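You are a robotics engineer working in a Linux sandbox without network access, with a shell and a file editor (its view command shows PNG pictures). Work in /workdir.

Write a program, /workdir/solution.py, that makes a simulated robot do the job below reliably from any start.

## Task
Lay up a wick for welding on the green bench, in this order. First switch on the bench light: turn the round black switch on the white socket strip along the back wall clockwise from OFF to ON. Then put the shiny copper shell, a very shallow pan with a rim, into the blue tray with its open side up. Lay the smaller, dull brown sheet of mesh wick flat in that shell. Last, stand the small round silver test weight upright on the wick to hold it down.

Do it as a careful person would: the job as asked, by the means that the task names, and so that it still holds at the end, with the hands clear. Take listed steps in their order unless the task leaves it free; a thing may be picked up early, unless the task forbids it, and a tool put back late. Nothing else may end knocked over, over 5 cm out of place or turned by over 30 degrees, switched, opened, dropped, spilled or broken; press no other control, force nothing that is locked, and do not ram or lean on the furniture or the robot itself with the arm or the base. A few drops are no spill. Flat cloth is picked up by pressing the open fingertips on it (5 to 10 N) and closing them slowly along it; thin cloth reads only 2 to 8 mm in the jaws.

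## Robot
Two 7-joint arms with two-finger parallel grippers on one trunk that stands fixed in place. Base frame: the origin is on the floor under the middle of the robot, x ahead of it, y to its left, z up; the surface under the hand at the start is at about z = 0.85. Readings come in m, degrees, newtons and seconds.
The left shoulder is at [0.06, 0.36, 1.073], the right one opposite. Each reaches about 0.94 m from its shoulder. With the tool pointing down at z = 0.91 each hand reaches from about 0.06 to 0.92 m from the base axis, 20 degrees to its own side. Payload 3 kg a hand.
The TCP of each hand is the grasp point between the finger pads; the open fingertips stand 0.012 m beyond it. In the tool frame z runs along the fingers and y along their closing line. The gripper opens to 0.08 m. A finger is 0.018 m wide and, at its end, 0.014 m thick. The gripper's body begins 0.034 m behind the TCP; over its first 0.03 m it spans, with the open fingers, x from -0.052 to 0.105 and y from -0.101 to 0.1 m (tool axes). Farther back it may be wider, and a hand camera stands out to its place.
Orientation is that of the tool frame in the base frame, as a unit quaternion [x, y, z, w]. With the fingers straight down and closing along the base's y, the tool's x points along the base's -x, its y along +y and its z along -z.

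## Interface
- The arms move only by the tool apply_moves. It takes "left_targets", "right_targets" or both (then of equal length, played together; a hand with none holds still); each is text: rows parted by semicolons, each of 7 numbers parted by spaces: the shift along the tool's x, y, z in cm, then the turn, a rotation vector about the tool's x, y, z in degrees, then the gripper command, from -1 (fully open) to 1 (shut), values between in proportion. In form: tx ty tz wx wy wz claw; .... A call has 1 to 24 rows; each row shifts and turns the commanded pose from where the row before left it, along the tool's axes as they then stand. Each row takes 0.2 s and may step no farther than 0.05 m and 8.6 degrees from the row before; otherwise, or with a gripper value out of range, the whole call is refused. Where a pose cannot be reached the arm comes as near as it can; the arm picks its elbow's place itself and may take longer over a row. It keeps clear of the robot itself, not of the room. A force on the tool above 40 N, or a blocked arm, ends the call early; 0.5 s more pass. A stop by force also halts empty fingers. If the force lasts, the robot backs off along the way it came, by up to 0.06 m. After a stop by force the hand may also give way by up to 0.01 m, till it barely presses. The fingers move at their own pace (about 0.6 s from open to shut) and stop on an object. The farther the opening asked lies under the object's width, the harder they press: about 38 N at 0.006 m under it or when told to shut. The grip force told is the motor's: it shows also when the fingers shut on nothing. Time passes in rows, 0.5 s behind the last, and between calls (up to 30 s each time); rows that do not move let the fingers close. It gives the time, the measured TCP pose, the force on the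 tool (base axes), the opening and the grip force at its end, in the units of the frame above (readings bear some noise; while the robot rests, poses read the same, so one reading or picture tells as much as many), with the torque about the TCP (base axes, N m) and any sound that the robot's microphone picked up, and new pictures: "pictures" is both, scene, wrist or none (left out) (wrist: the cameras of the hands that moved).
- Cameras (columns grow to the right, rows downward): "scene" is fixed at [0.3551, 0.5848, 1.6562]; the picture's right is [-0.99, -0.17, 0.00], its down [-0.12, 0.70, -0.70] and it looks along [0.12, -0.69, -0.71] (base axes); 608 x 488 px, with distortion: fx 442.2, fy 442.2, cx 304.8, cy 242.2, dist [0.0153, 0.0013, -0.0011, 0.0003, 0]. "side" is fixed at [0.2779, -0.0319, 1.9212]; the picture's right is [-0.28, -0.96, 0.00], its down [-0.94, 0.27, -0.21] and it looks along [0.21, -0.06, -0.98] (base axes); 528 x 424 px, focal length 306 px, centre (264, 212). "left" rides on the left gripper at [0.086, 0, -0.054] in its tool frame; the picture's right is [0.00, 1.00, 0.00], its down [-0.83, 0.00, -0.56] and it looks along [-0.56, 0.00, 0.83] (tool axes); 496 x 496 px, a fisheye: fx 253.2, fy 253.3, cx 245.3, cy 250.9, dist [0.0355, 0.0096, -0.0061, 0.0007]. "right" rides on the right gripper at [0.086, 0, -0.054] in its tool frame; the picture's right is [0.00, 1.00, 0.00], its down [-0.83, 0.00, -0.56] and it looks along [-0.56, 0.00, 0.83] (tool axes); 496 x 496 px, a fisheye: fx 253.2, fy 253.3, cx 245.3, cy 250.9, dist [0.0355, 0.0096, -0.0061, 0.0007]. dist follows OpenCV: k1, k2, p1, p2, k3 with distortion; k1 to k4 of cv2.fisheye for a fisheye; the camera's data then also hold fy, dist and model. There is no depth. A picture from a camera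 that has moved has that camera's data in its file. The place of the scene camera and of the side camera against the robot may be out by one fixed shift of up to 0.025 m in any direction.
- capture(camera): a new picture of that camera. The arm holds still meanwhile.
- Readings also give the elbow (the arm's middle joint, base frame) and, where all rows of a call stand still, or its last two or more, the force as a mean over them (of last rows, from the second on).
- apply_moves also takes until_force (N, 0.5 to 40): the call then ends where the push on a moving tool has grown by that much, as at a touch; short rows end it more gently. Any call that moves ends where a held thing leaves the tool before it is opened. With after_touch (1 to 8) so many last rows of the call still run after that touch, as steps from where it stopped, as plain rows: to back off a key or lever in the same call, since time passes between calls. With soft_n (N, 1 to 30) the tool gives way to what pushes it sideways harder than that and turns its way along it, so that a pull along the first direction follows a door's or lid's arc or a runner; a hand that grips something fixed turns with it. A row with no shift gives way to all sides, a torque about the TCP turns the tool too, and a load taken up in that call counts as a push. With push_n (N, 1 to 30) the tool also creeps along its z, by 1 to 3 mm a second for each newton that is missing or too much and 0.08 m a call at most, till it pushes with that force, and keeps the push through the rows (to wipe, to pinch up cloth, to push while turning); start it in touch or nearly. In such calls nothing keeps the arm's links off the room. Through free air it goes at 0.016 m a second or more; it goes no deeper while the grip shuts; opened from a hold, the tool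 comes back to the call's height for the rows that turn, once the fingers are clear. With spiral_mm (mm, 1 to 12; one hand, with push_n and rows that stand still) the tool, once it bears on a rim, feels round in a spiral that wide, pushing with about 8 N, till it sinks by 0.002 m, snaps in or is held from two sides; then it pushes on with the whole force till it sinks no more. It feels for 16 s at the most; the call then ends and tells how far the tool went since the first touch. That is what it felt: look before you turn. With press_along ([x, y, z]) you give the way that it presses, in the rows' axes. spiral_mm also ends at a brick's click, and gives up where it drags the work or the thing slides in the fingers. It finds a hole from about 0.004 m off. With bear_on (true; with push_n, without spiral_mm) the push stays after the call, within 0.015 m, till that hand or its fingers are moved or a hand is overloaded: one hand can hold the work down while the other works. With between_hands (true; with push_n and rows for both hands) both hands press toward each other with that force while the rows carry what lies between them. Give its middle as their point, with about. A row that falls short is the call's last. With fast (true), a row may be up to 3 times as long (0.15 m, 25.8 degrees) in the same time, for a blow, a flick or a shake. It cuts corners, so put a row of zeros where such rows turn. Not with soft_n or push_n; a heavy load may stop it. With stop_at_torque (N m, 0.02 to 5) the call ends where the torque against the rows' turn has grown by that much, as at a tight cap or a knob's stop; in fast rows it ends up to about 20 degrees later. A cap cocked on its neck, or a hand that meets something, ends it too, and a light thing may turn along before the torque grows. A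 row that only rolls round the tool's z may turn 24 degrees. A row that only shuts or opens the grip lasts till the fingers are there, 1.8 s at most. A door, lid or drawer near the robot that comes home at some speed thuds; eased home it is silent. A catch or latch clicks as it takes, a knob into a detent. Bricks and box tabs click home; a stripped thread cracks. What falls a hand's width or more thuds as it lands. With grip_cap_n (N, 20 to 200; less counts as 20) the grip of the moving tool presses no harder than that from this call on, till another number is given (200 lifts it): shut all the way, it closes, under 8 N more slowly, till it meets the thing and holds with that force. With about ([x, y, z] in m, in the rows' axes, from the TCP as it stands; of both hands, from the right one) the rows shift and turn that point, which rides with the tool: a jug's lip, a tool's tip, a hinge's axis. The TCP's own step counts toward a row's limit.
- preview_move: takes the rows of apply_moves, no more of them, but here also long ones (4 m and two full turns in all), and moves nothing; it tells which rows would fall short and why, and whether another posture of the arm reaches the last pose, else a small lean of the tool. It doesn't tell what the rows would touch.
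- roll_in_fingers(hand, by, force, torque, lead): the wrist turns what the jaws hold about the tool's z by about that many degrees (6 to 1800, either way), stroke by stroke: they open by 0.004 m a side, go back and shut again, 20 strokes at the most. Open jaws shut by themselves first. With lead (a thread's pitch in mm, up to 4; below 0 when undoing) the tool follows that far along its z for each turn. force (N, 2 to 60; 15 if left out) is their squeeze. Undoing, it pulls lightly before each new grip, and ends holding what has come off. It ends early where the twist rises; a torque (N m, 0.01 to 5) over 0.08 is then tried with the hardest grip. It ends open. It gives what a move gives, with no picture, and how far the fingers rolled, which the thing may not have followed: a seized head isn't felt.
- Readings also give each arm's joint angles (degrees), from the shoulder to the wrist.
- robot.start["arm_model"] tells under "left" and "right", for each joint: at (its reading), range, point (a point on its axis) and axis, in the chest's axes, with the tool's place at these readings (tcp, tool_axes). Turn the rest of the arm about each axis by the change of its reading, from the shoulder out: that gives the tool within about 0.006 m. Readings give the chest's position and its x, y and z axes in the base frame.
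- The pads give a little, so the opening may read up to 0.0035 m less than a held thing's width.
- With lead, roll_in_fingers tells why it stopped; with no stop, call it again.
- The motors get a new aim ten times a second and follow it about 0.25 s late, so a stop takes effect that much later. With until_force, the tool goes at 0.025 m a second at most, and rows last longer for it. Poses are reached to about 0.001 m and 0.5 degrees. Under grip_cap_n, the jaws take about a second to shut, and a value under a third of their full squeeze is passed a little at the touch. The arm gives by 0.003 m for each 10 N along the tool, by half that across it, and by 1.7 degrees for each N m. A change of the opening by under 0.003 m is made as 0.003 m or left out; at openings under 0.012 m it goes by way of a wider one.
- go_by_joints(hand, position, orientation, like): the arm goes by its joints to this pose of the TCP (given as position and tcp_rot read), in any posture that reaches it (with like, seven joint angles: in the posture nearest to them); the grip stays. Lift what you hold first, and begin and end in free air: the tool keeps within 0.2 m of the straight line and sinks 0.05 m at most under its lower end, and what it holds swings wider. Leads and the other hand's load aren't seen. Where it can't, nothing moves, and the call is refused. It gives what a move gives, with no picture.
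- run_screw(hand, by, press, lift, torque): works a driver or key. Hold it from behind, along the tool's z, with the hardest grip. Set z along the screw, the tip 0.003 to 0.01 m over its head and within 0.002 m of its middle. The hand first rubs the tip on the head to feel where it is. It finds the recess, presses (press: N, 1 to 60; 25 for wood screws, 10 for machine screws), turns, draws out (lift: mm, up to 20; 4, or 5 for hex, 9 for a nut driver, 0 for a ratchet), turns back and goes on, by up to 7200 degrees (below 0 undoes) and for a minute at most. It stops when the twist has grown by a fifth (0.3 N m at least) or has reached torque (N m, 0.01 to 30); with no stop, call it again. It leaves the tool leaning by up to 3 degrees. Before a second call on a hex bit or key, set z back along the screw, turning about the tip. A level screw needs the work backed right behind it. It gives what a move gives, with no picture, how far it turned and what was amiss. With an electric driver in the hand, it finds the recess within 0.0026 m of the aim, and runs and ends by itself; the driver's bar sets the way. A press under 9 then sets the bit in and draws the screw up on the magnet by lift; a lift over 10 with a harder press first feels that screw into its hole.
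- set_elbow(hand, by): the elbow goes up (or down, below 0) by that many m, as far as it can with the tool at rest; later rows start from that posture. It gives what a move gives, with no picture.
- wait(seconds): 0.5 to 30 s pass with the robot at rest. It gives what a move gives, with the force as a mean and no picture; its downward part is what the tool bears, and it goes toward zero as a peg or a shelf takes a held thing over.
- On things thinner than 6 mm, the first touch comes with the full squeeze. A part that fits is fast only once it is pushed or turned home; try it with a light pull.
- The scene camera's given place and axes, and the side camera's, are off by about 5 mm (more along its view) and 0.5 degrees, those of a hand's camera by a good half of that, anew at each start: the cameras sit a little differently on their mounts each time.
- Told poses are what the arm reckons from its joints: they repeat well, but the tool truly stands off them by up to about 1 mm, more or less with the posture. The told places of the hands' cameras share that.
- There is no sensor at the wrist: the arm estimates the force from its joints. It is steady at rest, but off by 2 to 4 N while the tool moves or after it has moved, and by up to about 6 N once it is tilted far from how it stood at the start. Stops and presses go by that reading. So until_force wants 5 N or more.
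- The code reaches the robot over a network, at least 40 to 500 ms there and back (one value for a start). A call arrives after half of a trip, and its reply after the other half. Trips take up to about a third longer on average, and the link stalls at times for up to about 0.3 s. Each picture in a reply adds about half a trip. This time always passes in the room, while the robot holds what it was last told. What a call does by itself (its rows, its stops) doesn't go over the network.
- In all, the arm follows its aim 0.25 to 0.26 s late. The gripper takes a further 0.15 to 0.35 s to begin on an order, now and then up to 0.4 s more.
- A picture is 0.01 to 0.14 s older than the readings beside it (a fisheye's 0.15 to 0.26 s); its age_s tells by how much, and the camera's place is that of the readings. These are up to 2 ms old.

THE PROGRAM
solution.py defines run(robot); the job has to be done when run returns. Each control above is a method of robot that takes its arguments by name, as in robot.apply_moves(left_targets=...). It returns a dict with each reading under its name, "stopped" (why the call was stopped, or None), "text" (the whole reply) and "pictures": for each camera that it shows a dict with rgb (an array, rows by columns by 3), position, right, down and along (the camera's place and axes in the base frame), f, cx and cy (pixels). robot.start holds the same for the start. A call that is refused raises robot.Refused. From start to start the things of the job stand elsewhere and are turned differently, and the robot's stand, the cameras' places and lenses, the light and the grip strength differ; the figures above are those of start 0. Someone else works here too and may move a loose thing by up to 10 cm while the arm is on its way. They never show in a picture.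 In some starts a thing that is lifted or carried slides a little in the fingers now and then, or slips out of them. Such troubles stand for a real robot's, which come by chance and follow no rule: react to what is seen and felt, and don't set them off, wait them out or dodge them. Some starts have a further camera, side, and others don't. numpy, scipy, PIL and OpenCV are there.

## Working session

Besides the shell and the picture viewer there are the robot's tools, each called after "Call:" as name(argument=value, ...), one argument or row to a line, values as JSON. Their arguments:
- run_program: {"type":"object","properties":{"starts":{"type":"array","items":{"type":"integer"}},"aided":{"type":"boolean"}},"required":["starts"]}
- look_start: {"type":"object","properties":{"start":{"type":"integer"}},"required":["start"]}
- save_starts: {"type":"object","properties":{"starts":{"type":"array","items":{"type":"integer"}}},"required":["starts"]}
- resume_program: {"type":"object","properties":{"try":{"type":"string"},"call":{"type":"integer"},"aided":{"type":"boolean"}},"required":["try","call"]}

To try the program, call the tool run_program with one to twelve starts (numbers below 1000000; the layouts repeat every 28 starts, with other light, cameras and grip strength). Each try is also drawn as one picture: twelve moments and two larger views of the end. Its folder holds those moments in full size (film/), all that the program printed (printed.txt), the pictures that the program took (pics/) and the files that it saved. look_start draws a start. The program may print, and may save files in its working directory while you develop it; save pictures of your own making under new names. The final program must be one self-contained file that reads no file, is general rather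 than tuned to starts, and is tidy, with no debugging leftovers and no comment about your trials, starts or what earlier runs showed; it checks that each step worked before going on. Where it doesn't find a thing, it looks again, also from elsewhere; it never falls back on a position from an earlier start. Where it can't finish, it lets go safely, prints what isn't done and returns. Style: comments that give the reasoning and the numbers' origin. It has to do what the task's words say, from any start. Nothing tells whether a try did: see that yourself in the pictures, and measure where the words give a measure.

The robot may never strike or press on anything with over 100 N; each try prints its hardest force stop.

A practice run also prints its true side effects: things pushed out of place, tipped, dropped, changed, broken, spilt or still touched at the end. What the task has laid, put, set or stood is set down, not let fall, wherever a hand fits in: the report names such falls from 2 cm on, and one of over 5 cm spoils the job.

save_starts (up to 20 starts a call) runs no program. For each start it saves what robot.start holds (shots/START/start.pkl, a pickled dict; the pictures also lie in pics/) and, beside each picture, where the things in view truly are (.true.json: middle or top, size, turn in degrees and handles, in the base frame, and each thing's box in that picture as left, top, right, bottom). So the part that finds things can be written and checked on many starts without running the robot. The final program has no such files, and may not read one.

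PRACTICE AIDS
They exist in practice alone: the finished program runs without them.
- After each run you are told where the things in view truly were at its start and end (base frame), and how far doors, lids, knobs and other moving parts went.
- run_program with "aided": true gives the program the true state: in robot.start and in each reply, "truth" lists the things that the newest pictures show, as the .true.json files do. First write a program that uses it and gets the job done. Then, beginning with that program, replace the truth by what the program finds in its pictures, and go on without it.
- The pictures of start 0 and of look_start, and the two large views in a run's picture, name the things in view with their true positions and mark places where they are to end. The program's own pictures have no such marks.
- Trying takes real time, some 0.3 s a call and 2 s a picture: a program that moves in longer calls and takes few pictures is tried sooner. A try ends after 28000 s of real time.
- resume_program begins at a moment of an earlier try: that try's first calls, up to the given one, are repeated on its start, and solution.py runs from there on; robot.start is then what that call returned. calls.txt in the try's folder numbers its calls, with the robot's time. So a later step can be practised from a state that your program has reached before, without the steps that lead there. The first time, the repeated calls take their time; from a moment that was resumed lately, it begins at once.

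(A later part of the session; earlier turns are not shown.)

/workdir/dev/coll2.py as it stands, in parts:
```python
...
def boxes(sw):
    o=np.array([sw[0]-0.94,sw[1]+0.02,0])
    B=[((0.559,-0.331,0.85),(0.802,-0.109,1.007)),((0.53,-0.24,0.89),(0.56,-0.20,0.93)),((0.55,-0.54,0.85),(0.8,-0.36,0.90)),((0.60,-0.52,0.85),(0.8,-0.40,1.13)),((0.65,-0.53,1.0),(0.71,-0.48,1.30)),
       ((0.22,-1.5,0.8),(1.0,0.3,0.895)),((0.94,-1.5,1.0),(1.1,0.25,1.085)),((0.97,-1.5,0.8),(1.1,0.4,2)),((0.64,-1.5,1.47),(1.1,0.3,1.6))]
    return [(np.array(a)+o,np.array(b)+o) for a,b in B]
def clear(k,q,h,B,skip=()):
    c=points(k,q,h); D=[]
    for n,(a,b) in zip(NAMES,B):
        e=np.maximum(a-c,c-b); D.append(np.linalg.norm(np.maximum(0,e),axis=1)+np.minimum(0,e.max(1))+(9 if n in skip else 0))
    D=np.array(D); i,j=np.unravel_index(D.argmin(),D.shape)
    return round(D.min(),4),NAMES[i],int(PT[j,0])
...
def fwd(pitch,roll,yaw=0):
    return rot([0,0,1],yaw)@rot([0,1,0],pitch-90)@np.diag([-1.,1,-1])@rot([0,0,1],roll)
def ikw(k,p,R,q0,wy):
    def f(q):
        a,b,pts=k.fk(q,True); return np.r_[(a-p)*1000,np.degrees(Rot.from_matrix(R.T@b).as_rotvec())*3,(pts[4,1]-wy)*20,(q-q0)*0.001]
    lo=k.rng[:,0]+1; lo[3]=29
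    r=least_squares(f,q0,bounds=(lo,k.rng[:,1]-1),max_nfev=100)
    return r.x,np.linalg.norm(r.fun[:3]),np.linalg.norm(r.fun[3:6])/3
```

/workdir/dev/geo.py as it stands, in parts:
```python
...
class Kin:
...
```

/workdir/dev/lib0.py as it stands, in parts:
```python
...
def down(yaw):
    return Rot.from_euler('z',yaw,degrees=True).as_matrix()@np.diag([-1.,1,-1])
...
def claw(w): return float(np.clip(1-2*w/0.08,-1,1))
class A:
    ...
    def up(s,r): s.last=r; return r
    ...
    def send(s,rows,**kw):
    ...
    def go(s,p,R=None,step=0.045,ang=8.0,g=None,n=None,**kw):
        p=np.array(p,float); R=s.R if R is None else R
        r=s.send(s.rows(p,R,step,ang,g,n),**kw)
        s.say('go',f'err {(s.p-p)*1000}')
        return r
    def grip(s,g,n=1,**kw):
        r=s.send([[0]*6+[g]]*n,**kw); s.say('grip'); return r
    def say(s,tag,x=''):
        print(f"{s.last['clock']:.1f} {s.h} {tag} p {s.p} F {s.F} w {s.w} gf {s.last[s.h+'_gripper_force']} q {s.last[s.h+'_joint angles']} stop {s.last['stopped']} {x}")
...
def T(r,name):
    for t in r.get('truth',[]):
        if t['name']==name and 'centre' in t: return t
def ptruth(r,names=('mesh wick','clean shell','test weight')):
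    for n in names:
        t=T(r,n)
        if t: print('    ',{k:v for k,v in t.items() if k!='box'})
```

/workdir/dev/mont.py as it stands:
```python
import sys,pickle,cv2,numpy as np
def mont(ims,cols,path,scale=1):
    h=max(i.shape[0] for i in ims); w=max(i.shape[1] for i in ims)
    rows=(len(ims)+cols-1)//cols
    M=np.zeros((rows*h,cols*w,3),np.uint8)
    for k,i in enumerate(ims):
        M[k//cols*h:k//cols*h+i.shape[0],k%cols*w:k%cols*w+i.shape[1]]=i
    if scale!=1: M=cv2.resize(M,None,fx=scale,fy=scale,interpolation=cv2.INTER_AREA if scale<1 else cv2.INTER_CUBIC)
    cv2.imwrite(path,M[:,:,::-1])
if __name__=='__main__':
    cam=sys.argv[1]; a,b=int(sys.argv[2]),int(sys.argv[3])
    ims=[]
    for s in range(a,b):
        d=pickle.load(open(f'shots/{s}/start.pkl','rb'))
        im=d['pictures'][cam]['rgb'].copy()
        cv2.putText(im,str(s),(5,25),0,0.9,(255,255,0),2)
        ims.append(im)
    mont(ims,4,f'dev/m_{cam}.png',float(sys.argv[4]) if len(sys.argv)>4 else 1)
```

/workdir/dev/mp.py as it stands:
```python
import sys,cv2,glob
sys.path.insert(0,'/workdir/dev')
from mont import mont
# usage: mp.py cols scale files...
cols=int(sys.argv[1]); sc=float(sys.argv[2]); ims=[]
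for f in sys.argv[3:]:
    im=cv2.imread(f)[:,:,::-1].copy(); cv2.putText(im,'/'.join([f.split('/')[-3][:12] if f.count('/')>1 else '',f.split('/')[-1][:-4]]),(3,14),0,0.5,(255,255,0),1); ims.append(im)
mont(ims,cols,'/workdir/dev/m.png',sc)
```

```bash
cd /workdir && cat > dev/e5.py <<'E'
sys.path.insert(0,'/workdir/dev')
from coll2 import Kin,ikw,clear,boxes,fwd
def run(robot):
    a=A(robot,'right'); b=A(robot,'left'); k=Kin(robot.start,'right')
    sw=np.array(T(robot.start,'wick bench light switch')['pivot']); B=boxes(sw)
    def cl(): print('      clear',clear(k,a.last['right_joint angles'],'right',B,('strip',)), [l for l in a.last['text'].split('\n') if not l.startswith(('left','right_','chest','clock'))])
    def jgo(p,R,q0):
        q,e,er=ikw(k,p,R,np.array(q0,float),sw[1]-0.01); print('like',q.round(0),e)
        r=a.up(robot.go_by_joints(hand='right',position=[float(v) for v in p],orientation=[float(v) for v in Rot.from_matrix(R).as_quat()],like=[float(v) for v in q])); a.say('jgo',(a.p-p)*1000); cl()
    b.go([0.45,0.33,1.2],down(0)); a.last=b.last
    a.grip(claw(0.024))
    R=fwd(20,0,-6); z=R[:,2]
    tip=sw+[-0.028+0.005,0,0]; tcp=tip-0.012*z
    q0=[45,70,-55,50,30,10,20]
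    jgo(tcp-0.16*z+[0,0,0.06],R,q0)
    robot.capture(camera='right')
    jgo(tcp-0.07*z+[0,0,0.02],R,q0)
    robot.capture(camera='right')
    R=fwd(20,-47,-6)
    jgo(tcp-0.018*z,R,q0)
    r=a.go(tcp,R,step=0.002,until_force=8,pictures='both'); cl(); print(Rot.from_matrix(R.T@a.R).as_rotvec(degrees=True))
    r=a.grip(1,grip_cap_n=20,pictures='both'); ptruth(r,['wick bench light switch'])
    for i in range(6):
        r=a.send([[0,0,0,0,0,4,1]]*4,pictures='wrist',stop_at_torque=0.8); a.say('turn',r['right_moment']); cl(); print(T(r,'wick bench light switch')['now'])
    r=a.grip(claw(0.024))
    r=a.go(a.p-0.018*z+[0,0,0.0],step=0.004,pictures='both'); cl(); print(T(r,'wick bench light switch')['now'])
    jgo(tcp-0.07*z+[0,0,0.02],fwd(20,0,-6),q0)
    robot.capture(camera='right')
E
cat dev/lib0.py dev/e5.py > solution.py
```

```text
(no output)
```

Call:
run_program(
  starts=[7],
  aided=true,
)

```text
start 7: the program ran to its end; ended at 37 s after 19 calls; force stops 0; side effects: none; picture: runs/007_start7/film.png
truly, at the start (base frame, m): wick bench light switch middle [0.979, -0.07, 1.05], turned to 0.0 degrees (shut 0.0, open 90.0); clean shell middle [0.337, -0.393, 0.852], turned -81.0 degrees; wick tray top [0.544, 0.139, 0.854], turned -148.0 degrees; mesh wick middle [0.432, -0.089, 0.851], turned 0.0 degrees; test weight middle [0.507, -0.038, 0.872], turned -17.0 degrees; spot welder power switch middle [0.598, -0.27, 0.91], turned to 0.0 degrees (shut 0.0, open 90.0); spot welder ram middle [0.685, -0.5, 1.049], slid to -0.0 (shut 0.0, open 0.04); spot welder lever middle [0.723, -0.551, 1.172], turned to -0.0 degrees (shut 0.0, open 75.0); wick tray middle [0.544, 0.139, 0.864], turned -148.0 degrees; mesh roll middle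 [0.81, 0.07, 1.6], turned -91.0 degrees
truly, at the end (base frame, m): wick bench light switch middle [0.979, -0.07, 1.05], turned to 90.0 degrees (shut 0.0, open 90.0); clean shell middle [0.337, -0.393, 0.852], turned -81.0 degrees; wick tray top [0.544, 0.139, 0.854], turned -148.0 degrees; mesh wick middle [0.432, -0.089, 0.851], turned 0.0 degrees; test weight middle [0.507, -0.038, 0.872], turned -17.0 degrees; wick tray middle [0.544, 0.139, 0.864], turned -148.0 degrees; spot welder power switch middle [0.598, -0.27, 0.91], turned to 0.0 degrees (shut 0.0, open 90.0)
truly, parts that move: wick bench light switch turns from 0 (shut) to 90 (open) degrees: 0 at the start, 0 to 90 on the way, 90 at the end; spot welder power switch turns from 0 (shut) to 90 (open) degrees: 0 at the start, 0 to 0 on the way, 0 at the end; spot welder ram slides from 0 (shut) to 40 (open) mm: -0 at the start, -0 to -0 on the way, -0 at the end; spot welder lever turns from 0 (shut) to 75 (open) degrees: -0 at the start, -0 to -0 on the way, -0 at the end
', 'centre': [0.979, -0.07, 1.05], 'handles': [[0.971, -0.07, 1.05]], 'moves': 'turns', 'axis': [1.0, 0.0, 0.0], 'pivot': [0.99, -0.07, 1.05], 'now': 0.0, 'shut_open': [0.0, 90.0]}
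18.2 right turn p [ 0.9533 -0.068   1.0535] F [-1.2  1.2  1.4] w 0.0092 gf 18.1 q [36.7, 89.2, -83.7, 28.7, 46.5, 22.5, 9.7] stop None [0.0, 0.48, 0.09]
      clear (np.float64(0.0329), 'box', 7) ["right joints allow a turn about the tool's z of: [110.0, -230.0]"]
16.1
20.5 right turn p [ 0.9532 -0.0679  1.0535] F [-4.6  2.1  4. ] w 0.0088 gf 20.6 q [36.6, 89.2, -83.5, 28.5, 46.7, 22.6, 25.3] stop None [-0.04, 0.84, -0.02]
      clear (np.float64(0.0327), 'box', 6) ["right joints allow a turn about the tool's z of: [90.0, -240.0]"]
31.3
22.6 right turn p [ 0.9534 -0.0678  1.0536] F [-3.2  0.6  4.5] w 0.0094 gf 19.9 q [36.1, 89.2, -83.6, 27.6, 46.5, 22.8, 41.7] stop None [-0.1, 0.89, 0.47]
      clear (np.float64(0.0338), 'box', 6) ["right joints allow a turn about the tool's z of: [80.0, -270.0]", 'heard: click']
46.3
24.5 right turn p [ 0.9533 -0.0678  1.0536] F [7.4 4.3 3.6] w 0.0096 gf 21.1 q [37.1, 89.2, -83.6, 29.4, 48.2, 22.1, 56.0] stop None [0.06, 0.72, 0.54]
      clear (np.float64(0.0225), 'box', 7) ["right joints allow a turn about the tool's z of: [60.0, -280.0]"]
62.4
28.2 right turn p [ 0.9534 -0.0678  1.0535] F [3.5 0.7 2.1] w 0.0097 gf 21.2 q [36.8, 89.6, -84.8, 28.9, 48.8, 22.4, 72.6] stop None [0.08, 0.44, 0.46]
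      clear (np.float64(0.0252), 'box', 7) ["right joints allow a turn about the tool's z of: [40.0, -300.0]"]
79.8
30.4 right turn p [ 0.9537 -0.0674  1.0542] F [7.3 6.6 4.2] w 0.0101 gf 19.6 q [36.7, 88.2, -80.6, 29.2, 43.8, 21.6, 88.9] stop None [-0.14, 0.72, 0.15]
      clear (np.float64(0.0229), 'box', 7) ["right joints allow a turn about the tool's z of: [30.0, -320.0]"]
90.0
32.3 right grip p [ 0.9537 -0.0674  1.0543] F [-0.6  0.   4.5] w 0.0242 gf 0.1 q [36.0, 88.3, -80.7, 27.9, 43.2, 22.0, 89.5] stop None 
34.1 right go p [ 0.9371 -0.0679  1.0599] F [-0.8 -1.9  3.6] w 0.0242 gf 0.1 q [47.9, 85.0, -76.8, 47.6, 49.5, 15.5, 78.9] stop None err [ 0.2218 -2.268  -0.5564]
      clear (np.float64(0.024), 'box', 7) ["right joints allow a turn about the tool's z of: [40.0, -340.0]"]
90.0
like [ 59.  69. -66.  70.  34.   6.  28.] 1.0600097545529271e-05
36.6 right jgo p [ 0.8902 -0.062   1.098 ] F [ 0.5 -2.1  1.4] w 0.0242 gf 0.2 q [59.2, 68.6, -64.9, 70.9, 31.2, 5.9, 30.3] stop None [-0.1673 -0.0544 -0.0457]
      clear (np.float64(0.0688), 'box', 6) []
```

```bash
cd /workdir && head -22 runs/007_start7/printed.txt | cut -c1-300; ls runs/007_start7/pics/*.png | xargs -n1 basename | tr '\n' ' '; python3 dev/mp.py 4 0.9 $(ls runs/007_start7/pics/*_right.png | sed -n '2,5p;8p;11,13p')
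```

```text
2.0 left go p [0.4497 0.3299 1.2003] F [-0.5 -0.1  0.5] w 0.08 gf 0.0 q [7.4, -30.5, -2.4, 129.7, -1.2, 80.7, 5.6] stop None err [-0.3 -0.1  0.3]
3.8 right grip p [ 0.5365 -0.2753  1.1993] F [ 1.5  0.4 -1.1] w 0.0239 gf 0.1 q [5.2, -14.1, 4.3, 115.2, 1.1, 78.8, 9.1] stop None 
like [ 77.  53. -70.  94.  18.   3.  35.] 2.7958273189707248e-05
7.1 right jgo p [ 0.8065 -0.053   1.169 ] F [ 2.2 -1.2  0.4] w 0.0239 gf 0.0 q [76.7, 53.1, -70.7, 93.5, 17.2, 3.3, 35.6] stop None [0.2417 0.1054 0.1725]
      clear (np.float64(0.1219), 'box', 7) []
like [ 59.  69. -66.  70.  34.   6.  28.] 1.0600097545529271e-05
9.2 right jgo p [ 0.8901 -0.0623  1.0974] F [-0.5  0.7  3.3] w 0.0239 gf 0.0 q [59.2, 68.6, -64.8, 70.9, 31.2, 6.0, 30.2] stop None [-0.2673 -0.3544 -0.6457]
      clear (np.float64(0.0684), 'box', 6) []
like [ 47.  91. -89.  44.  65.  21. -21.] 0.009009146363501695
11.8 right jgo p [ 0.9394 -0.0672  1.0596] F [ 0.1 -2.5  1.6] w 0.0239 gf 0.1 q [47.0, 89.3, -85.4, 44.3, 60.7, 19.5, -20.0] stop None [ 0.4363 -0.1467 -0.6606]
      clear (np.float64(0.0266), 'box', 7) []
14.4 right go p [ 0.9538 -0.0689  1.055 ] F [ 1.  -0.8  2.2] w 0.0239 gf 0.0 q [33.9, 89.7, -85.6, 24.1, 46.1, 24.2, -3.9] stop None err [-1.9855 -0.0787  0.8958]
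      clear (np.float64(0.0207), 'box', 7) ["right joints allow a turn about the tool's z of: [120.0, -220.0]"]
[0.3234 0.131  0.3214]
16.4 right grip p [ 0.9539 -0.0679  1.0537] F [2.  2.3 1.8] w 0.0096 gf 19.4 q [34.2, 89.4, -84.4, 24.5, 45.0, 23.9, -4.1] stop None 
     {'name': 'wick bench light switch', 'centre': [0.979, -0.07, 1.05], 'handles': [[0.971, -0.07, 1.05]], 'moves': 'turns', 'axis': [1.0, 0.0, 0.0], 'pivot': [0.99, -0.07, 1.05], 'now': 0.0, 'shut_open': [0.0, 90.0]}
18.2 right turn p [ 0.9533 -0.068   1.0535] F [-1.2  1.2  1.4] w 0.0092 gf 18.1 q [36.7, 89.2, -83.7, 28.7, 46.5, 22.5, 9.7] stop None [0.0, 0.48, 0.09]
      clear (np.float64(0.0329), 'box', 7) ["right joints allow a turn about the tool's z of: [110.0, -230.0]"]
16.1
20.5 right turn p [ 0.9532 -0.0679  1.0535] F [-4.6  2.1  4. ] w 0.0088 gf 20.6 q [36.6, 89.2, -83.5, 28.5, 46.7, 22.6, 25.3] stop None [-0.04, 0.84, -0.02]
      clear (np.float64(0.0327), 'box', 6) ["right joints allow a turn about the tool's z of: [90.0, -240.0]"]
31.3
000_left.png 000_right.png 000_scene.png 000_side.png 005_right.png 007_right.png 009_right.png 009_scene.png 010_right.png 010_scene.png 011_right.png 012_right.png 013_right.png 015_right.png 016_right.png 018_right.png 020_right.png 020_scene.png 022_right.png 
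```

View /workdir/dev/m.png

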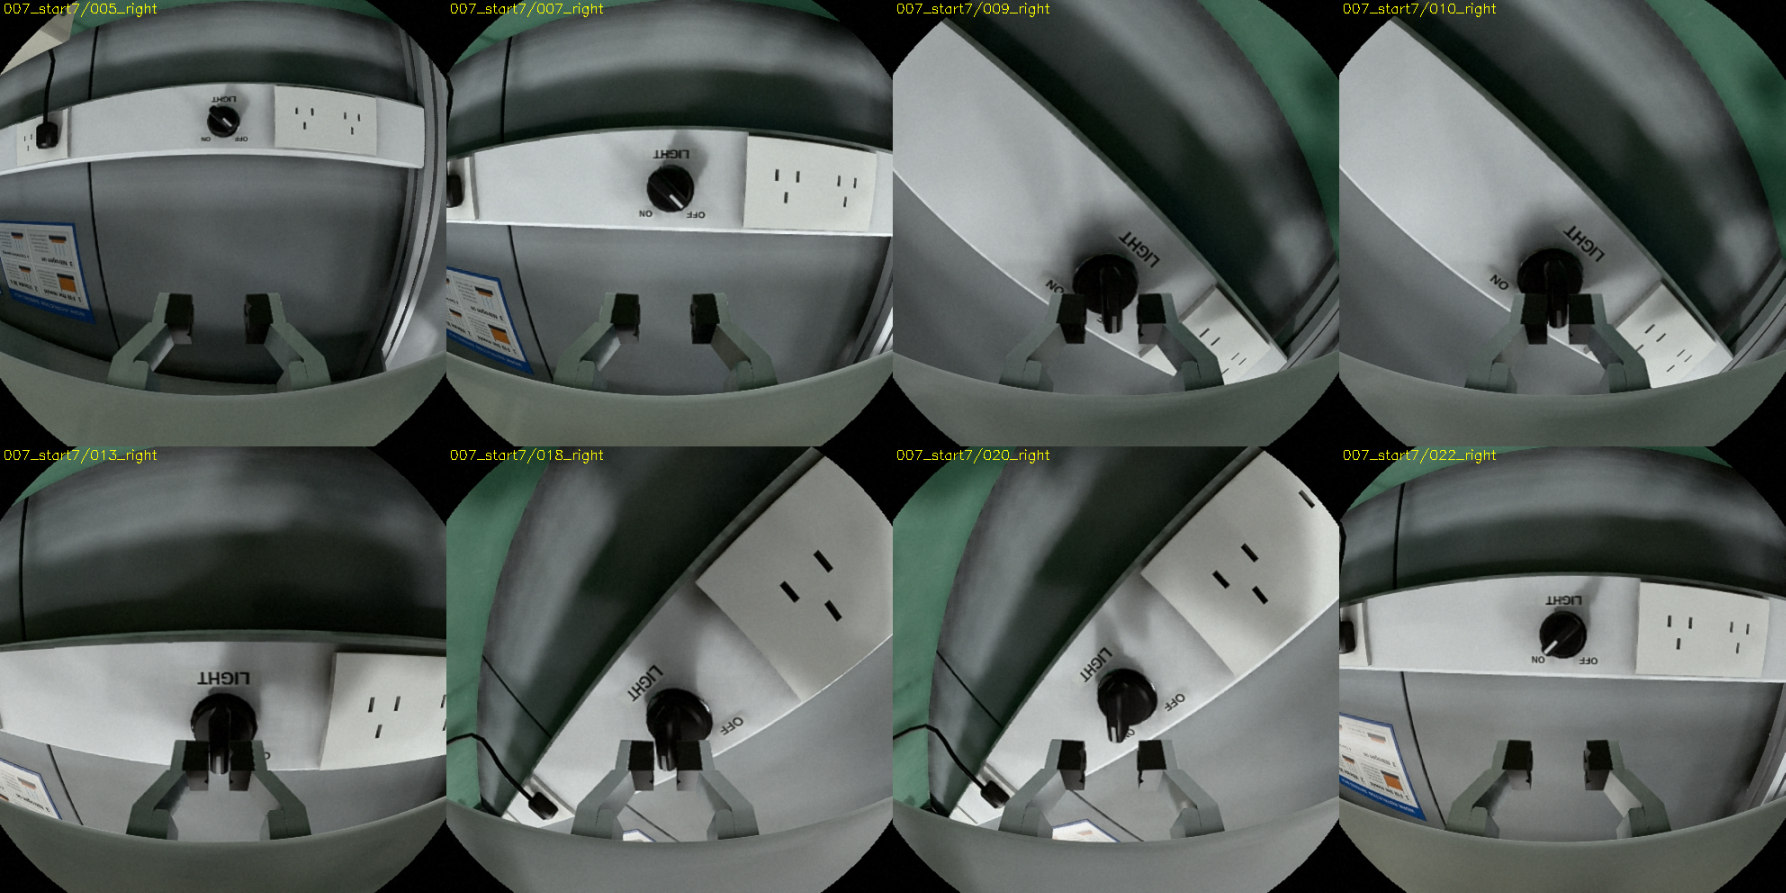

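```bash
cd /workdir && cat > dev/e6.py <<'E'
def run(robot):
    a=A(robot,'right'); a.g=claw(0.024)
    def note(): print('      ',[l for l in a.last['text'].split('\n') if not l.startswith(('left','right_','chest','clock','right joints'))])
    q=[20,-10,10,120,0,70,30]
    a.up(robot.go_by_joints(hand='right',position=[0.5,-0.15,1.2],orientation=[0,1,0,0],like=q)); a.say('j')
    r=a.go([0.40,-0.2,1.15],down(0),g=-1,pictures='wrist')
    tray=T(r,'wick tray'); ty=(tray['yaw']+90)%180-90; tc=np.array(tray['centre'][:2])
    def pick(name,opening):
        for i in range(3):
            t=T(a.last,name); c=t['centre']; yaw=(t['yaw']+90)%180-90
            r=a.go([c[0],c[1],[0.96,0.90,0.868][i]],down(yaw),g=claw(opening),pictures='wrist'); ptruth(r,[name])
        a.go([c[0],c[1],0.858],down(yaw),step=0.0007,until_force=5)
        r=a.send([[0]*6+[1]],grip_cap_n=20,pictures='wrist'); a.say('grip'); ptruth(r,[name]); note()
        r=a.go(a.p+[0,0,0.045],down(yaw),step=0.01,pictures='wrist'); ptruth(r,[name]); note()
    def put(name,xy,yaw,z,opening):
        r=a.go([xy[0],xy[1],0.908],down(yaw),step=0.02,pictures='wrist'); ptruth(r,[name]); note()
        r=a.go([xy[0],xy[1],z+0.005],down(yaw),step=0.01,pictures='wrist'); ptruth(r,[name]); note()
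        r=a.go([xy[0],xy[1],z-0.006],down(yaw),step=0.0007,until_force=5,pictures='wrist'); ptruth(r,[name]); note()
        r=a.grip(claw(opening),pictures='wrist'); ptruth(r,[name]); note()
        r=a.go([xy[0],xy[1],0.91],down(yaw),step=0.01,pictures='wrist'); ptruth(r,[name]); note()
    pick('clean shell',0.08)
    a.go([0.38,0.05,0.908],down(0),step=0.02)
    put('clean shell',tc,ty,0.866,0.08)
    r=a.go([0.42,0.0,1.0],down(0),pictures='wrist')
    pick('mesh wick',0.068)
    a.go([0.40,0.05,0.908],down(0),step=0.02,pictures='wrist')
    s=T(a.last,'clean shell')
    put('mesh wick',s['centre'],(s['yaw']+90)%180-90,0.869,0.066)
    r=a.go([0.48,0.0,1.0],down(0),g=-1,pictures='wrist')
    c=T(r,'test weight')['centre']
    r=a.go([c[0],c[1],0.95],down(30),g=claw(0.06),pictures='wrist'); c=T(r,'test weight')['centre']
    r=a.go([c[0],c[1],0.915],down(30),pictures='wrist'); c=T(r,'test weight')['centre']
    r=a.go([c[0],c[1],0.872],down(30),step=0.005,pictures='wrist'); 
    r=a.grip(1,grip_cap_n=200,pictures='wrist'); ptruth(r,['test weight'])
    r=a.go([c[0],c[1],0.915],down(30),step=0.01,pictures='wrist'); ptruth(r,['test weight'])
    put('test weight',s['centre'],30,0.880,0.06)
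    r=a.go([s['centre'][0],s['centre'][1],0.98],down(30),pictures='both'); ptruth(r)
E
cat dev/lib0.py dev/e6.py > solution.py
```

```text
(no output)
```

Call:
resume_program(
  try="007_start7",
  call=19,
  aided=true,
)

```text
start 7: the program ran to its end; ended at 120 s after 39 calls; force stops 0; side effects: none; picture: runs/008_start7/film.png
truly, at the start (base frame, m): wick bench light switch middle [0.979, -0.07, 1.05], turned to 0.0 degrees (shut 0.0, open 90.0); clean shell middle [0.337, -0.393, 0.852], turned -81.0 degrees; wick tray top [0.544, 0.139, 0.854], turned -148.0 degrees; mesh wick middle [0.432, -0.089, 0.851], turned 0.0 degrees; test weight middle [0.507, -0.038, 0.872], turned -17.0 degrees; spot welder power switch middle [0.598, -0.27, 0.91], turned to 0.0 degrees (shut 0.0, open 90.0); spot welder ram middle [0.685, -0.5, 1.049], slid to -0.0 (shut 0.0, open 0.04); spot welder lever middle [0.723, -0.551, 1.172], turned to -0.0 degrees (shut 0.0, open 75.0); wick tray middle [0.544, 0.139, 0.864], turned -148.0 degrees; mesh roll middle [0.81, 0.07, 1.6], turned -91.0 degrees
truly, at the end (base frame, m): wick bench light switch middle [0.979, -0.07, 1.05], turned to 90.0 degrees (shut 0.0, open 90.0); clean shell middle [0.543, 0.14, 0.856], turned 32.0 degrees; wick tray top [0.544, 0.139, 0.854], turned -148.0 degrees; mesh wick middle [0.543, 0.138, 0.858], turned 32.0 degrees; test weight middle [0.545, 0.138, 0.881], turned -16.0 degrees; wick tray middle [0.544, 0.139, 0.864], turned -148.0 degrees; wick bench shells drawer middle [0.487, -0.026, 0.638], slid to 0.0 (shut 0.0, open 0.384); spot welder power switch middle [0.598, -0.27, 0.91], turned to 0.0 degrees (shut 0.0, open 90.0)
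truly, parts that move: wick bench light switch turns from 0 (shut) to 90 (open) degrees: 0 at the start, 0 to 90 on the way, 90 at the end; spot welder power switch turns from 0 (shut) to 90 (open) degrees: 0 at the start, 0 to 0 on the way, 0 at the end; spot welder ram slides from 0 (shut) to 40 (open) mm: -0 at the start, -0 to -0 on the way, -0 at the end; spot welder lever turns from 0 (shut) to 75 (open) degrees: -0 at the start, -0 to -0 on the way, -0 at the end; wick bench shells drawer slides from 0 (shut) to 384 (open) mm: 0 at the start, 0 to 0 on the way, 0 at the end; wick bench powder drawer slides from 0 (shut) to 384 (open) mm: 0 at the start, 0 to 0 on the way, 0 at the end
, 'tilt': 0, 'foot_top_z': [0.894, 0.938]}
110.0 right go p [0.544  0.1378 0.9079] F [ 0.   0.7 -2.4] w 0.0294 gf 31.1 q [-95.4, -48.6, 129.8, 89.5, 41.0, 61.7, -6.1] stop None err [ 0.  -0.2 -0.1]
     {'name': 'test weight', 'centre': [0.545, 0.137, 0.908], 'size': [0.029, 0.029, 0.044], 'yaw': -17.0, 'tilt': 0, 'foot_top_z': [0.886, 0.93]}
       []
111.6 right go p [0.5438 0.1381 0.8856] F [ 0.4  1.5 -3.7] w 0.0294 gf 30.7 q [-96.1, -50.5, 130.9, 89.7, 42.4, 60.0, -7.3] stop None err [-0.2  0.1  0.6]
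     {'name': 'test weight', 'centre': [0.545, 0.138, 0.886], 'size': [0.029, 0.029, 0.044], 'yaw': -16.0, 'tilt': 0, 'foot_top_z': [0.864, 0.908]}
       []
114.8 right go p [0.5435 0.1379 0.8802] F [ 0.5  0.6 -2.7] w 0.0294 gf 31.4 q [-96.2, -51.0, 131.1, 89.7, 42.8, 59.6, -7.4] stop stopped in row 11 (right hand): the force on the tool changed by as much as was asked; the commanded pose now lies on the row's line, as far along as the tool got err [-0.5 -0.1  6.2]
     {'name': 'test weight', 'centre': [0.545, 0.138, 0.881], 'size': [0.029, 0.029, 0.044], 'yaw': -16.0, 'tilt': 0, 'foot_top_z': [0.859, 0.903]}
       ["stopped in row 11 (right hand): the force on the tool changed by as much as was asked; the commanded pose now lies on the row's line, as far along as the tool got"]
116.3 right grip p [0.5437 0.138  0.8806] F [ 0.4  0.5 -0.6] w 0.0605 gf 0.0 q [-96.2, -50.9, 131.1, 89.6, 42.8, 59.6, -7.4] stop None 
     {'name': 'test weight', 'centre': [0.545, 0.138, 0.881], 'size': [0.029, 0.029, 0.044], 'yaw': -16.0, 'tilt': 0, 'foot_top_z': [0.859, 0.903]}
       []
117.9 right go p [0.5437 0.1382 0.9096] F [-1.2  2.2 -0.7] w 0.0605 gf 0.0 q [-94.9, -48.8, 129.1, 89.5, 41.5, 62.0, -6.3] stop None err [-0.3  0.2 -0.4]
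     {'name': 'test weight', 'centre': [0.545, 0.138, 0.881], 'size': [0.029, 0.029, 0.044], 'yaw': -16.0, 'tilt': 0, 'foot_top_z': [0.859, 0.903]}
       []
119.3 right go p [0.5438 0.138  0.9804] F [ 2.9  1.3 -1.4] w 0.0605 gf 0.0 q [-93.1, -44.5, 124.8, 86.8, 38.0, 69.1, -4.8] stop None err [-0.2  0.   0.4]
     {'name': 'mesh wick', 'centre': [0.543, 0.138, 0.858], 'size': [0.076, 0.056, 0.001], 'yaw': 32.0, 'tilt': 0, 'foot_top_z': [0.857, 0.859]}
     {'name': 'clean shell', 'centre': [0.543, 0.14, 0.856], 'size': [0.09, 0.07, 0.004], 'yaw': 32.0, 'tilt': 0, 'foot_top_z': [0.854, 0.857]}
     {'name': 'test weight', 'centre': [0.545, 0.138, 0.881], 'size': [0.029, 0.029, 0.044], 'yaw': -16.0, 'tilt': 0, 'foot_top_z': [0.859, 0.903]}
```

```bash
cd /workdir && sed "s/'size': [^]]*], //; s/stopped in row.*got/TOUCH/; s/ q \[.*\] stop/ stop/" runs/008_start7/printed.txt | grep -v '^ *\[\]' | cut -c1-170 | head -66; ls runs/008_start7/pics/*_right.png | xargs -n1 basename | tr '\n' ' '
```

```text
39.5 right j p [ 0.5001 -0.1497  1.1994] F [ 2.8  0.  -0.1] w 0.0241 gf 0.1 stop None 
41.4 right go p [ 0.3998 -0.1996  1.1504] F [ 0.2 -0.1  0.5] w 0.08 gf 0.1 stop None err [-0.2  0.4  0.4]
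44.4 right go p [ 0.3378 -0.3937  0.9603] F [ 1.2  2.1 -1.1] w 0.08 gf 0.2 stop None err [ 0.8 -0.7  0.3]
     {'name': 'clean shell', 'centre': [0.337, -0.393, 0.852], 'yaw': -81.0, 'tilt': 0, 'foot_top_z': [0.85, 0.853]}
46.4 right go p [ 0.3362 -0.393   0.8998] F [2.9 1.7 1.2] w 0.08 gf 0.1 stop None err [-0.8  0.  -0.2]
     {'name': 'clean shell', 'centre': [0.337, -0.393, 0.852], 'yaw': -81.0, 'tilt': 0, 'foot_top_z': [0.85, 0.853]}
47.5 right go p [ 0.3379 -0.3934  0.8679] F [-1.3  1.5  0.3] w 0.08 gf 0.1 stop None err [ 0.9 -0.4 -0.1]
     {'name': 'clean shell', 'centre': [0.337, -0.393, 0.852], 'yaw': -81.0, 'tilt': 0, 'foot_top_z': [0.85, 0.853]}
50.4 right go p [ 0.3362 -0.3937  0.8623] F [ 0.7 -0.5  0.1] w 0.08 gf 0.1 stop TOUCH err [-0.8 -0.7  4.3]
51.9 right grip p [ 0.3367 -0.3931  0.8625] F [ 0.9 -0.7  0.4] w 0.0692 gf 17.7 stop None 
     {'name': 'clean shell', 'centre': [0.336, -0.393, 0.852], 'yaw': -81.0, 'tilt': 0, 'foot_top_z': [0.85, 0.854]}
53.8 right go p [ 0.3361 -0.3928  0.9076] F [ 2.7 -0.5 -1.1] w 0.0692 gf 18.5 stop None err [-0.6  0.3  0.1]
     {'name': 'clean shell', 'centre': [0.336, -0.393, 0.897], 'yaw': -82.0, 'tilt': 1, 'foot_top_z': [0.895, 0.899]}
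59.3 right go p [0.38   0.0492 0.9088] F [-1.1  0.1 -0.7] w 0.0692 gf 18.1 stop None err [ 0.  -0.8  0.8]
62.1 right go p [0.5442 0.1399 0.9075] F [0.4 1.  0.2] w 0.0692 gf 17.9 stop None err [ 0.2  0.9 -0.5]
     {'name': 'clean shell', 'centre': [0.544, 0.139, 0.897], 'yaw': 32.0, 'tilt': 0, 'foot_top_z': [0.895, 0.899]}
63.8 right go p [0.5452 0.1386 0.8723] F [ 1.7 -0.1 -0.1] w 0.0692 gf 17.5 stop None err [ 1.2 -0.4  1.3]
     {'name': 'clean shell', 'centre': [0.545, 0.137, 0.861], 'yaw': 32.0, 'tilt': 0, 'foot_top_z': [0.86, 0.863]}
67.0 right go p [0.5441 0.1391 0.8666] F [ 1.6 -1.   1.5] w 0.0692 gf 18.0 stop TOUCH err [0.1 0.1 6.6]
     {'name': 'clean shell', 'centre': [0.544, 0.138, 0.856], 'yaw': 32.0, 'tilt': 0, 'foot_top_z': [0.854, 0.858]}
       ["TOUCH"]
68.4 right grip p [0.5441 0.1391 0.8666] F [ 1.7 -0.9  0.9] w 0.08 gf 0.1 stop None 
     {'name': 'clean shell', 'centre': [0.544, 0.138, 0.856], 'yaw': 32.0, 'tilt': 0, 'foot_top_z': [0.854, 0.857]}
70.4 right go p [0.5435 0.1388 0.9099] F [ 0.3 -0.1 -2. ] w 0.08 gf 0.1 stop None err [-0.5 -0.2 -0.1]
     {'name': 'clean shell', 'centre': [0.544, 0.138, 0.856], 'yaw': 32.0, 'tilt': 0, 'foot_top_z': [0.854, 0.857]}
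72.3 right go p [0.4201 0.0008 0.9994] F [-0.7  2.6 -1.3] w 0.08 gf 0.2 stop None err [ 0.1  0.8 -0.6]
74.0 right go p [ 0.4316 -0.0903  0.9609] F [ 2.3 -0.1 -0.3] w 0.068 gf 0.0 stop None err [-0.4 -1.3  0.9]
     {'name': 'mesh wick', 'centre': [0.432, -0.089, 0.851], 'yaw': 0.0, 'tilt': 0, 'foot_top_z': [0.85, 0.851]}
75.2 right go p [ 0.4318 -0.0888  0.8999] F [-0.4  0.7  0.4] w 0.068 gf 0.1 stop None err [-0.2  0.2 -0.1]
     {'name': 'mesh wick', 'centre': [0.432, -0.089, 0.851], 'yaw': 0.0, 'tilt': 0, 'foot_top_z': [0.85, 0.851]}
76.3 right go p [ 0.4325 -0.0893  0.868 ] F [ 0.7 -0.6 -0.4] w 0.068 gf 0.0 stop None err [ 0.5 -0.3  0. ]
     {'name': 'mesh wick', 'centre': [0.432, -0.089, 0.851], 'yaw': 0.0, 'tilt': 0, 'foot_top_z': [0.85, 0.851]}
79.7 right go p [ 0.4325 -0.089   0.8624] F [-0.3 -0.4  0.5] w 0.068 gf 0.0 stop TOUCH err [0.5 0.  4.4]
81.2 right grip p [ 0.4322 -0.0885  0.8626] F [ 0.1 -0.4  0.2] w 0.0551 gf 18.1 stop None 
     {'name': 'mesh wick', 'centre': [0.432, -0.089, 0.851], 'yaw': 0.0, 'tilt': 0, 'foot_top_z': [0.85, 0.852]}
83.2 right go p [ 0.4324 -0.0888  0.9068] F [ 2.   1.1 -2. ] w 0.0551 gf 18.2 stop None err [ 0.2 -0.3 -0.8]
     {'name': 'mesh wick', 'centre': [0.432, -0.089, 0.895], 'yaw': 0.0, 'tilt': 0, 'foot_top_z': [0.894, 0.896]}
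85.7 right go p [0.4013 0.0505 0.9084] F [ 0.  -0.4 -0.2] w 0.0551 gf 18.2 stop None err [1.3 0.5 0.4]
88.4 right go p [0.5445 0.137  0.9071] F [-0.3  0.7 -1.3] w 0.0551 gf 17.5 stop None err [ 0.5 -1.  -0.9]
     {'name': 'mesh wick', 'centre': [0.545, 0.136, 0.895], 'yaw': 31.0, 'tilt': 1, 'foot_top_z': [0.894, 0.896]}
90.0 right go p [0.5441 0.1377 0.8749] F [1.4 0.8 0.2] w 0.0551 gf 18.2 stop None err [ 0.1 -0.3  0.9]
     {'name': 'mesh wick', 'centre': [0.544, 0.136, 0.863], 'yaw': 32.0, 'tilt': 1, 'foot_top_z': [0.862, 0.864]}
93.1 right go p [0.5441 0.1384 0.8704] F [1.3 2.  2.4] w 0.0551 gf 17.7 stop TOUCH err [0.1 0.4 7.4]
     {'name': 'mesh wick', 'centre': [0.544, 0.137, 0.858], 'yaw': 32.0, 'tilt': 0, 'foot_top_z': [0.857, 0.859]}
       ["TOUCH"]
94.4 right grip p [0.5441 0.1384 0.8705] F [1.1 1.8 1.8] w 0.066 gf 0.1 stop None 
     {'name': 'mesh wick', 'centre': [0.543, 0.138, 0.858], 'yaw': 32.0, 'tilt': 0, 'foot_top_z': [0.857, 0.859]}
96.1 right go p [0.5437 0.1377 0.9091] F [ 2.2  1.  -0.5] w 0.066 gf 0.0 stop None err [-0.3 -0.3 -0.9]
     {'name': 'mesh wick', 'centre': [0.543, 0.138, 0.858], 'yaw': 32.0, 'tilt': 0, 'foot_top_z': [0.857, 0.859]}
98.0 right go p [ 0.4797 -0.0001  1.    ] F [ 0.7  0.9 -0.4] w 0.08 gf 0.1 stop None err [-0.3 -0.1  0. ]
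99.7 right go p [ 0.5073 -0.0394  0.9501] F [0.1 0.9 0.7] w 0.062 gf 0.1 stop None err [ 0.3 -1.4  0.1]
100.9 right go p [ 0.5073 -0.0377  0.9151] F [1.1 0.  1. ] w 0.059 gf 0.1 stop None err [0.3 0.3 0.1]
103.6 right go p [ 0.5063 -0.0378  0.8711] F [-1.2 -1.   0.2] w 0.059 gf 0.1 stop None err [-0.7  0.2 -0.9]
105.1 right grip p [ 0.5062 -0.0375  0.8712] F [-1.1 -0.7  0. ] w 0.0294 gf 31.1 stop None 
     {'name': 'test weight', 'centre': [0.507, -0.038, 0.872], 'yaw': -17.0, 'tilt': 0, 'foot_top_z': [0.85, 0.894]}
107.0 right go p [ 0.5067 -0.0383  0.9158] F [ 0.5  1.  -3. ] w 0.0294 gf 31.0 stop None err [-0.3 -0.3  0.8]
     {'name': 'test weight', 'centre': [0.508, -0.039, 0.916], 'yaw': -17.0, 'tilt': 0, 'foot_top_z': [0.894, 0.938]}
110.0 right go p [0.544  0.1378 0.9079] F [ 0.   0.7 -2.4] w 0.0294 gf 31.1 stop None err [ 0.  -0.2 -0.1]
     {'name': 'test weight', 'centre': [0.545, 0.137, 0.908], 'yaw': -17.0, 'tilt': 0, 'foot_top_z': [0.886, 0.93]}
111.6 right go p [0.5438 0.1381 0.8856] F [ 0.4  1.5 -3.7] w 0.0294 gf 30.7 stop None err [-0.2  0.1  0.6]
     {'name': 'test weight', 'centre': [0.545, 0.138, 0.886], 'yaw': -16.0, 'tilt': 0, 'foot_top_z': [0.864, 0.908]}
114.8 right go p [0.5435 0.1379 0.8802] F [ 0.5  0.6 -2.7] w 0.0294 gf 31.4 stop TOUCH err [-0.5 -0.1  6.2]
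     {'name': 'test weight', 'centre': [0.545, 0.138, 0.881], 'yaw': -16.0, 'tilt': 0, 'foot_top_z': [0.859, 0.903]}
       ["TOUCH"]
116.3 right grip p [0.5437 0.138  0.8806] F [ 0.4  0.5 -0.6] w 0.0605 gf 0.0 stop None 
     {'name': 'test weight', 'centre': [0.545, 0.138, 0.881], 'yaw': -16.0, 'tilt': 0, 'foot_top_z': [0.859, 0.903]}
025_right.png 028_right.png 029_right.png 030_right.png 032_right.png 034_right.png 036_right.png 039_right.png 040_right.png 041_right.png 043_right.png 044_right.png 045_right.png 047_right.png 048_right.png 049_right.png 052_right.png 053_right.png 054_right.png 056_right.png 057_right.png 058_right.png 060_right.png 061_right.png 062_right.png 063_right.png 065_right.png 066_right.png 067_right.png 069_right.png 070_right.png 071_right.png 073_right.png 074_right.png 075_right.png 077_right.png 
```

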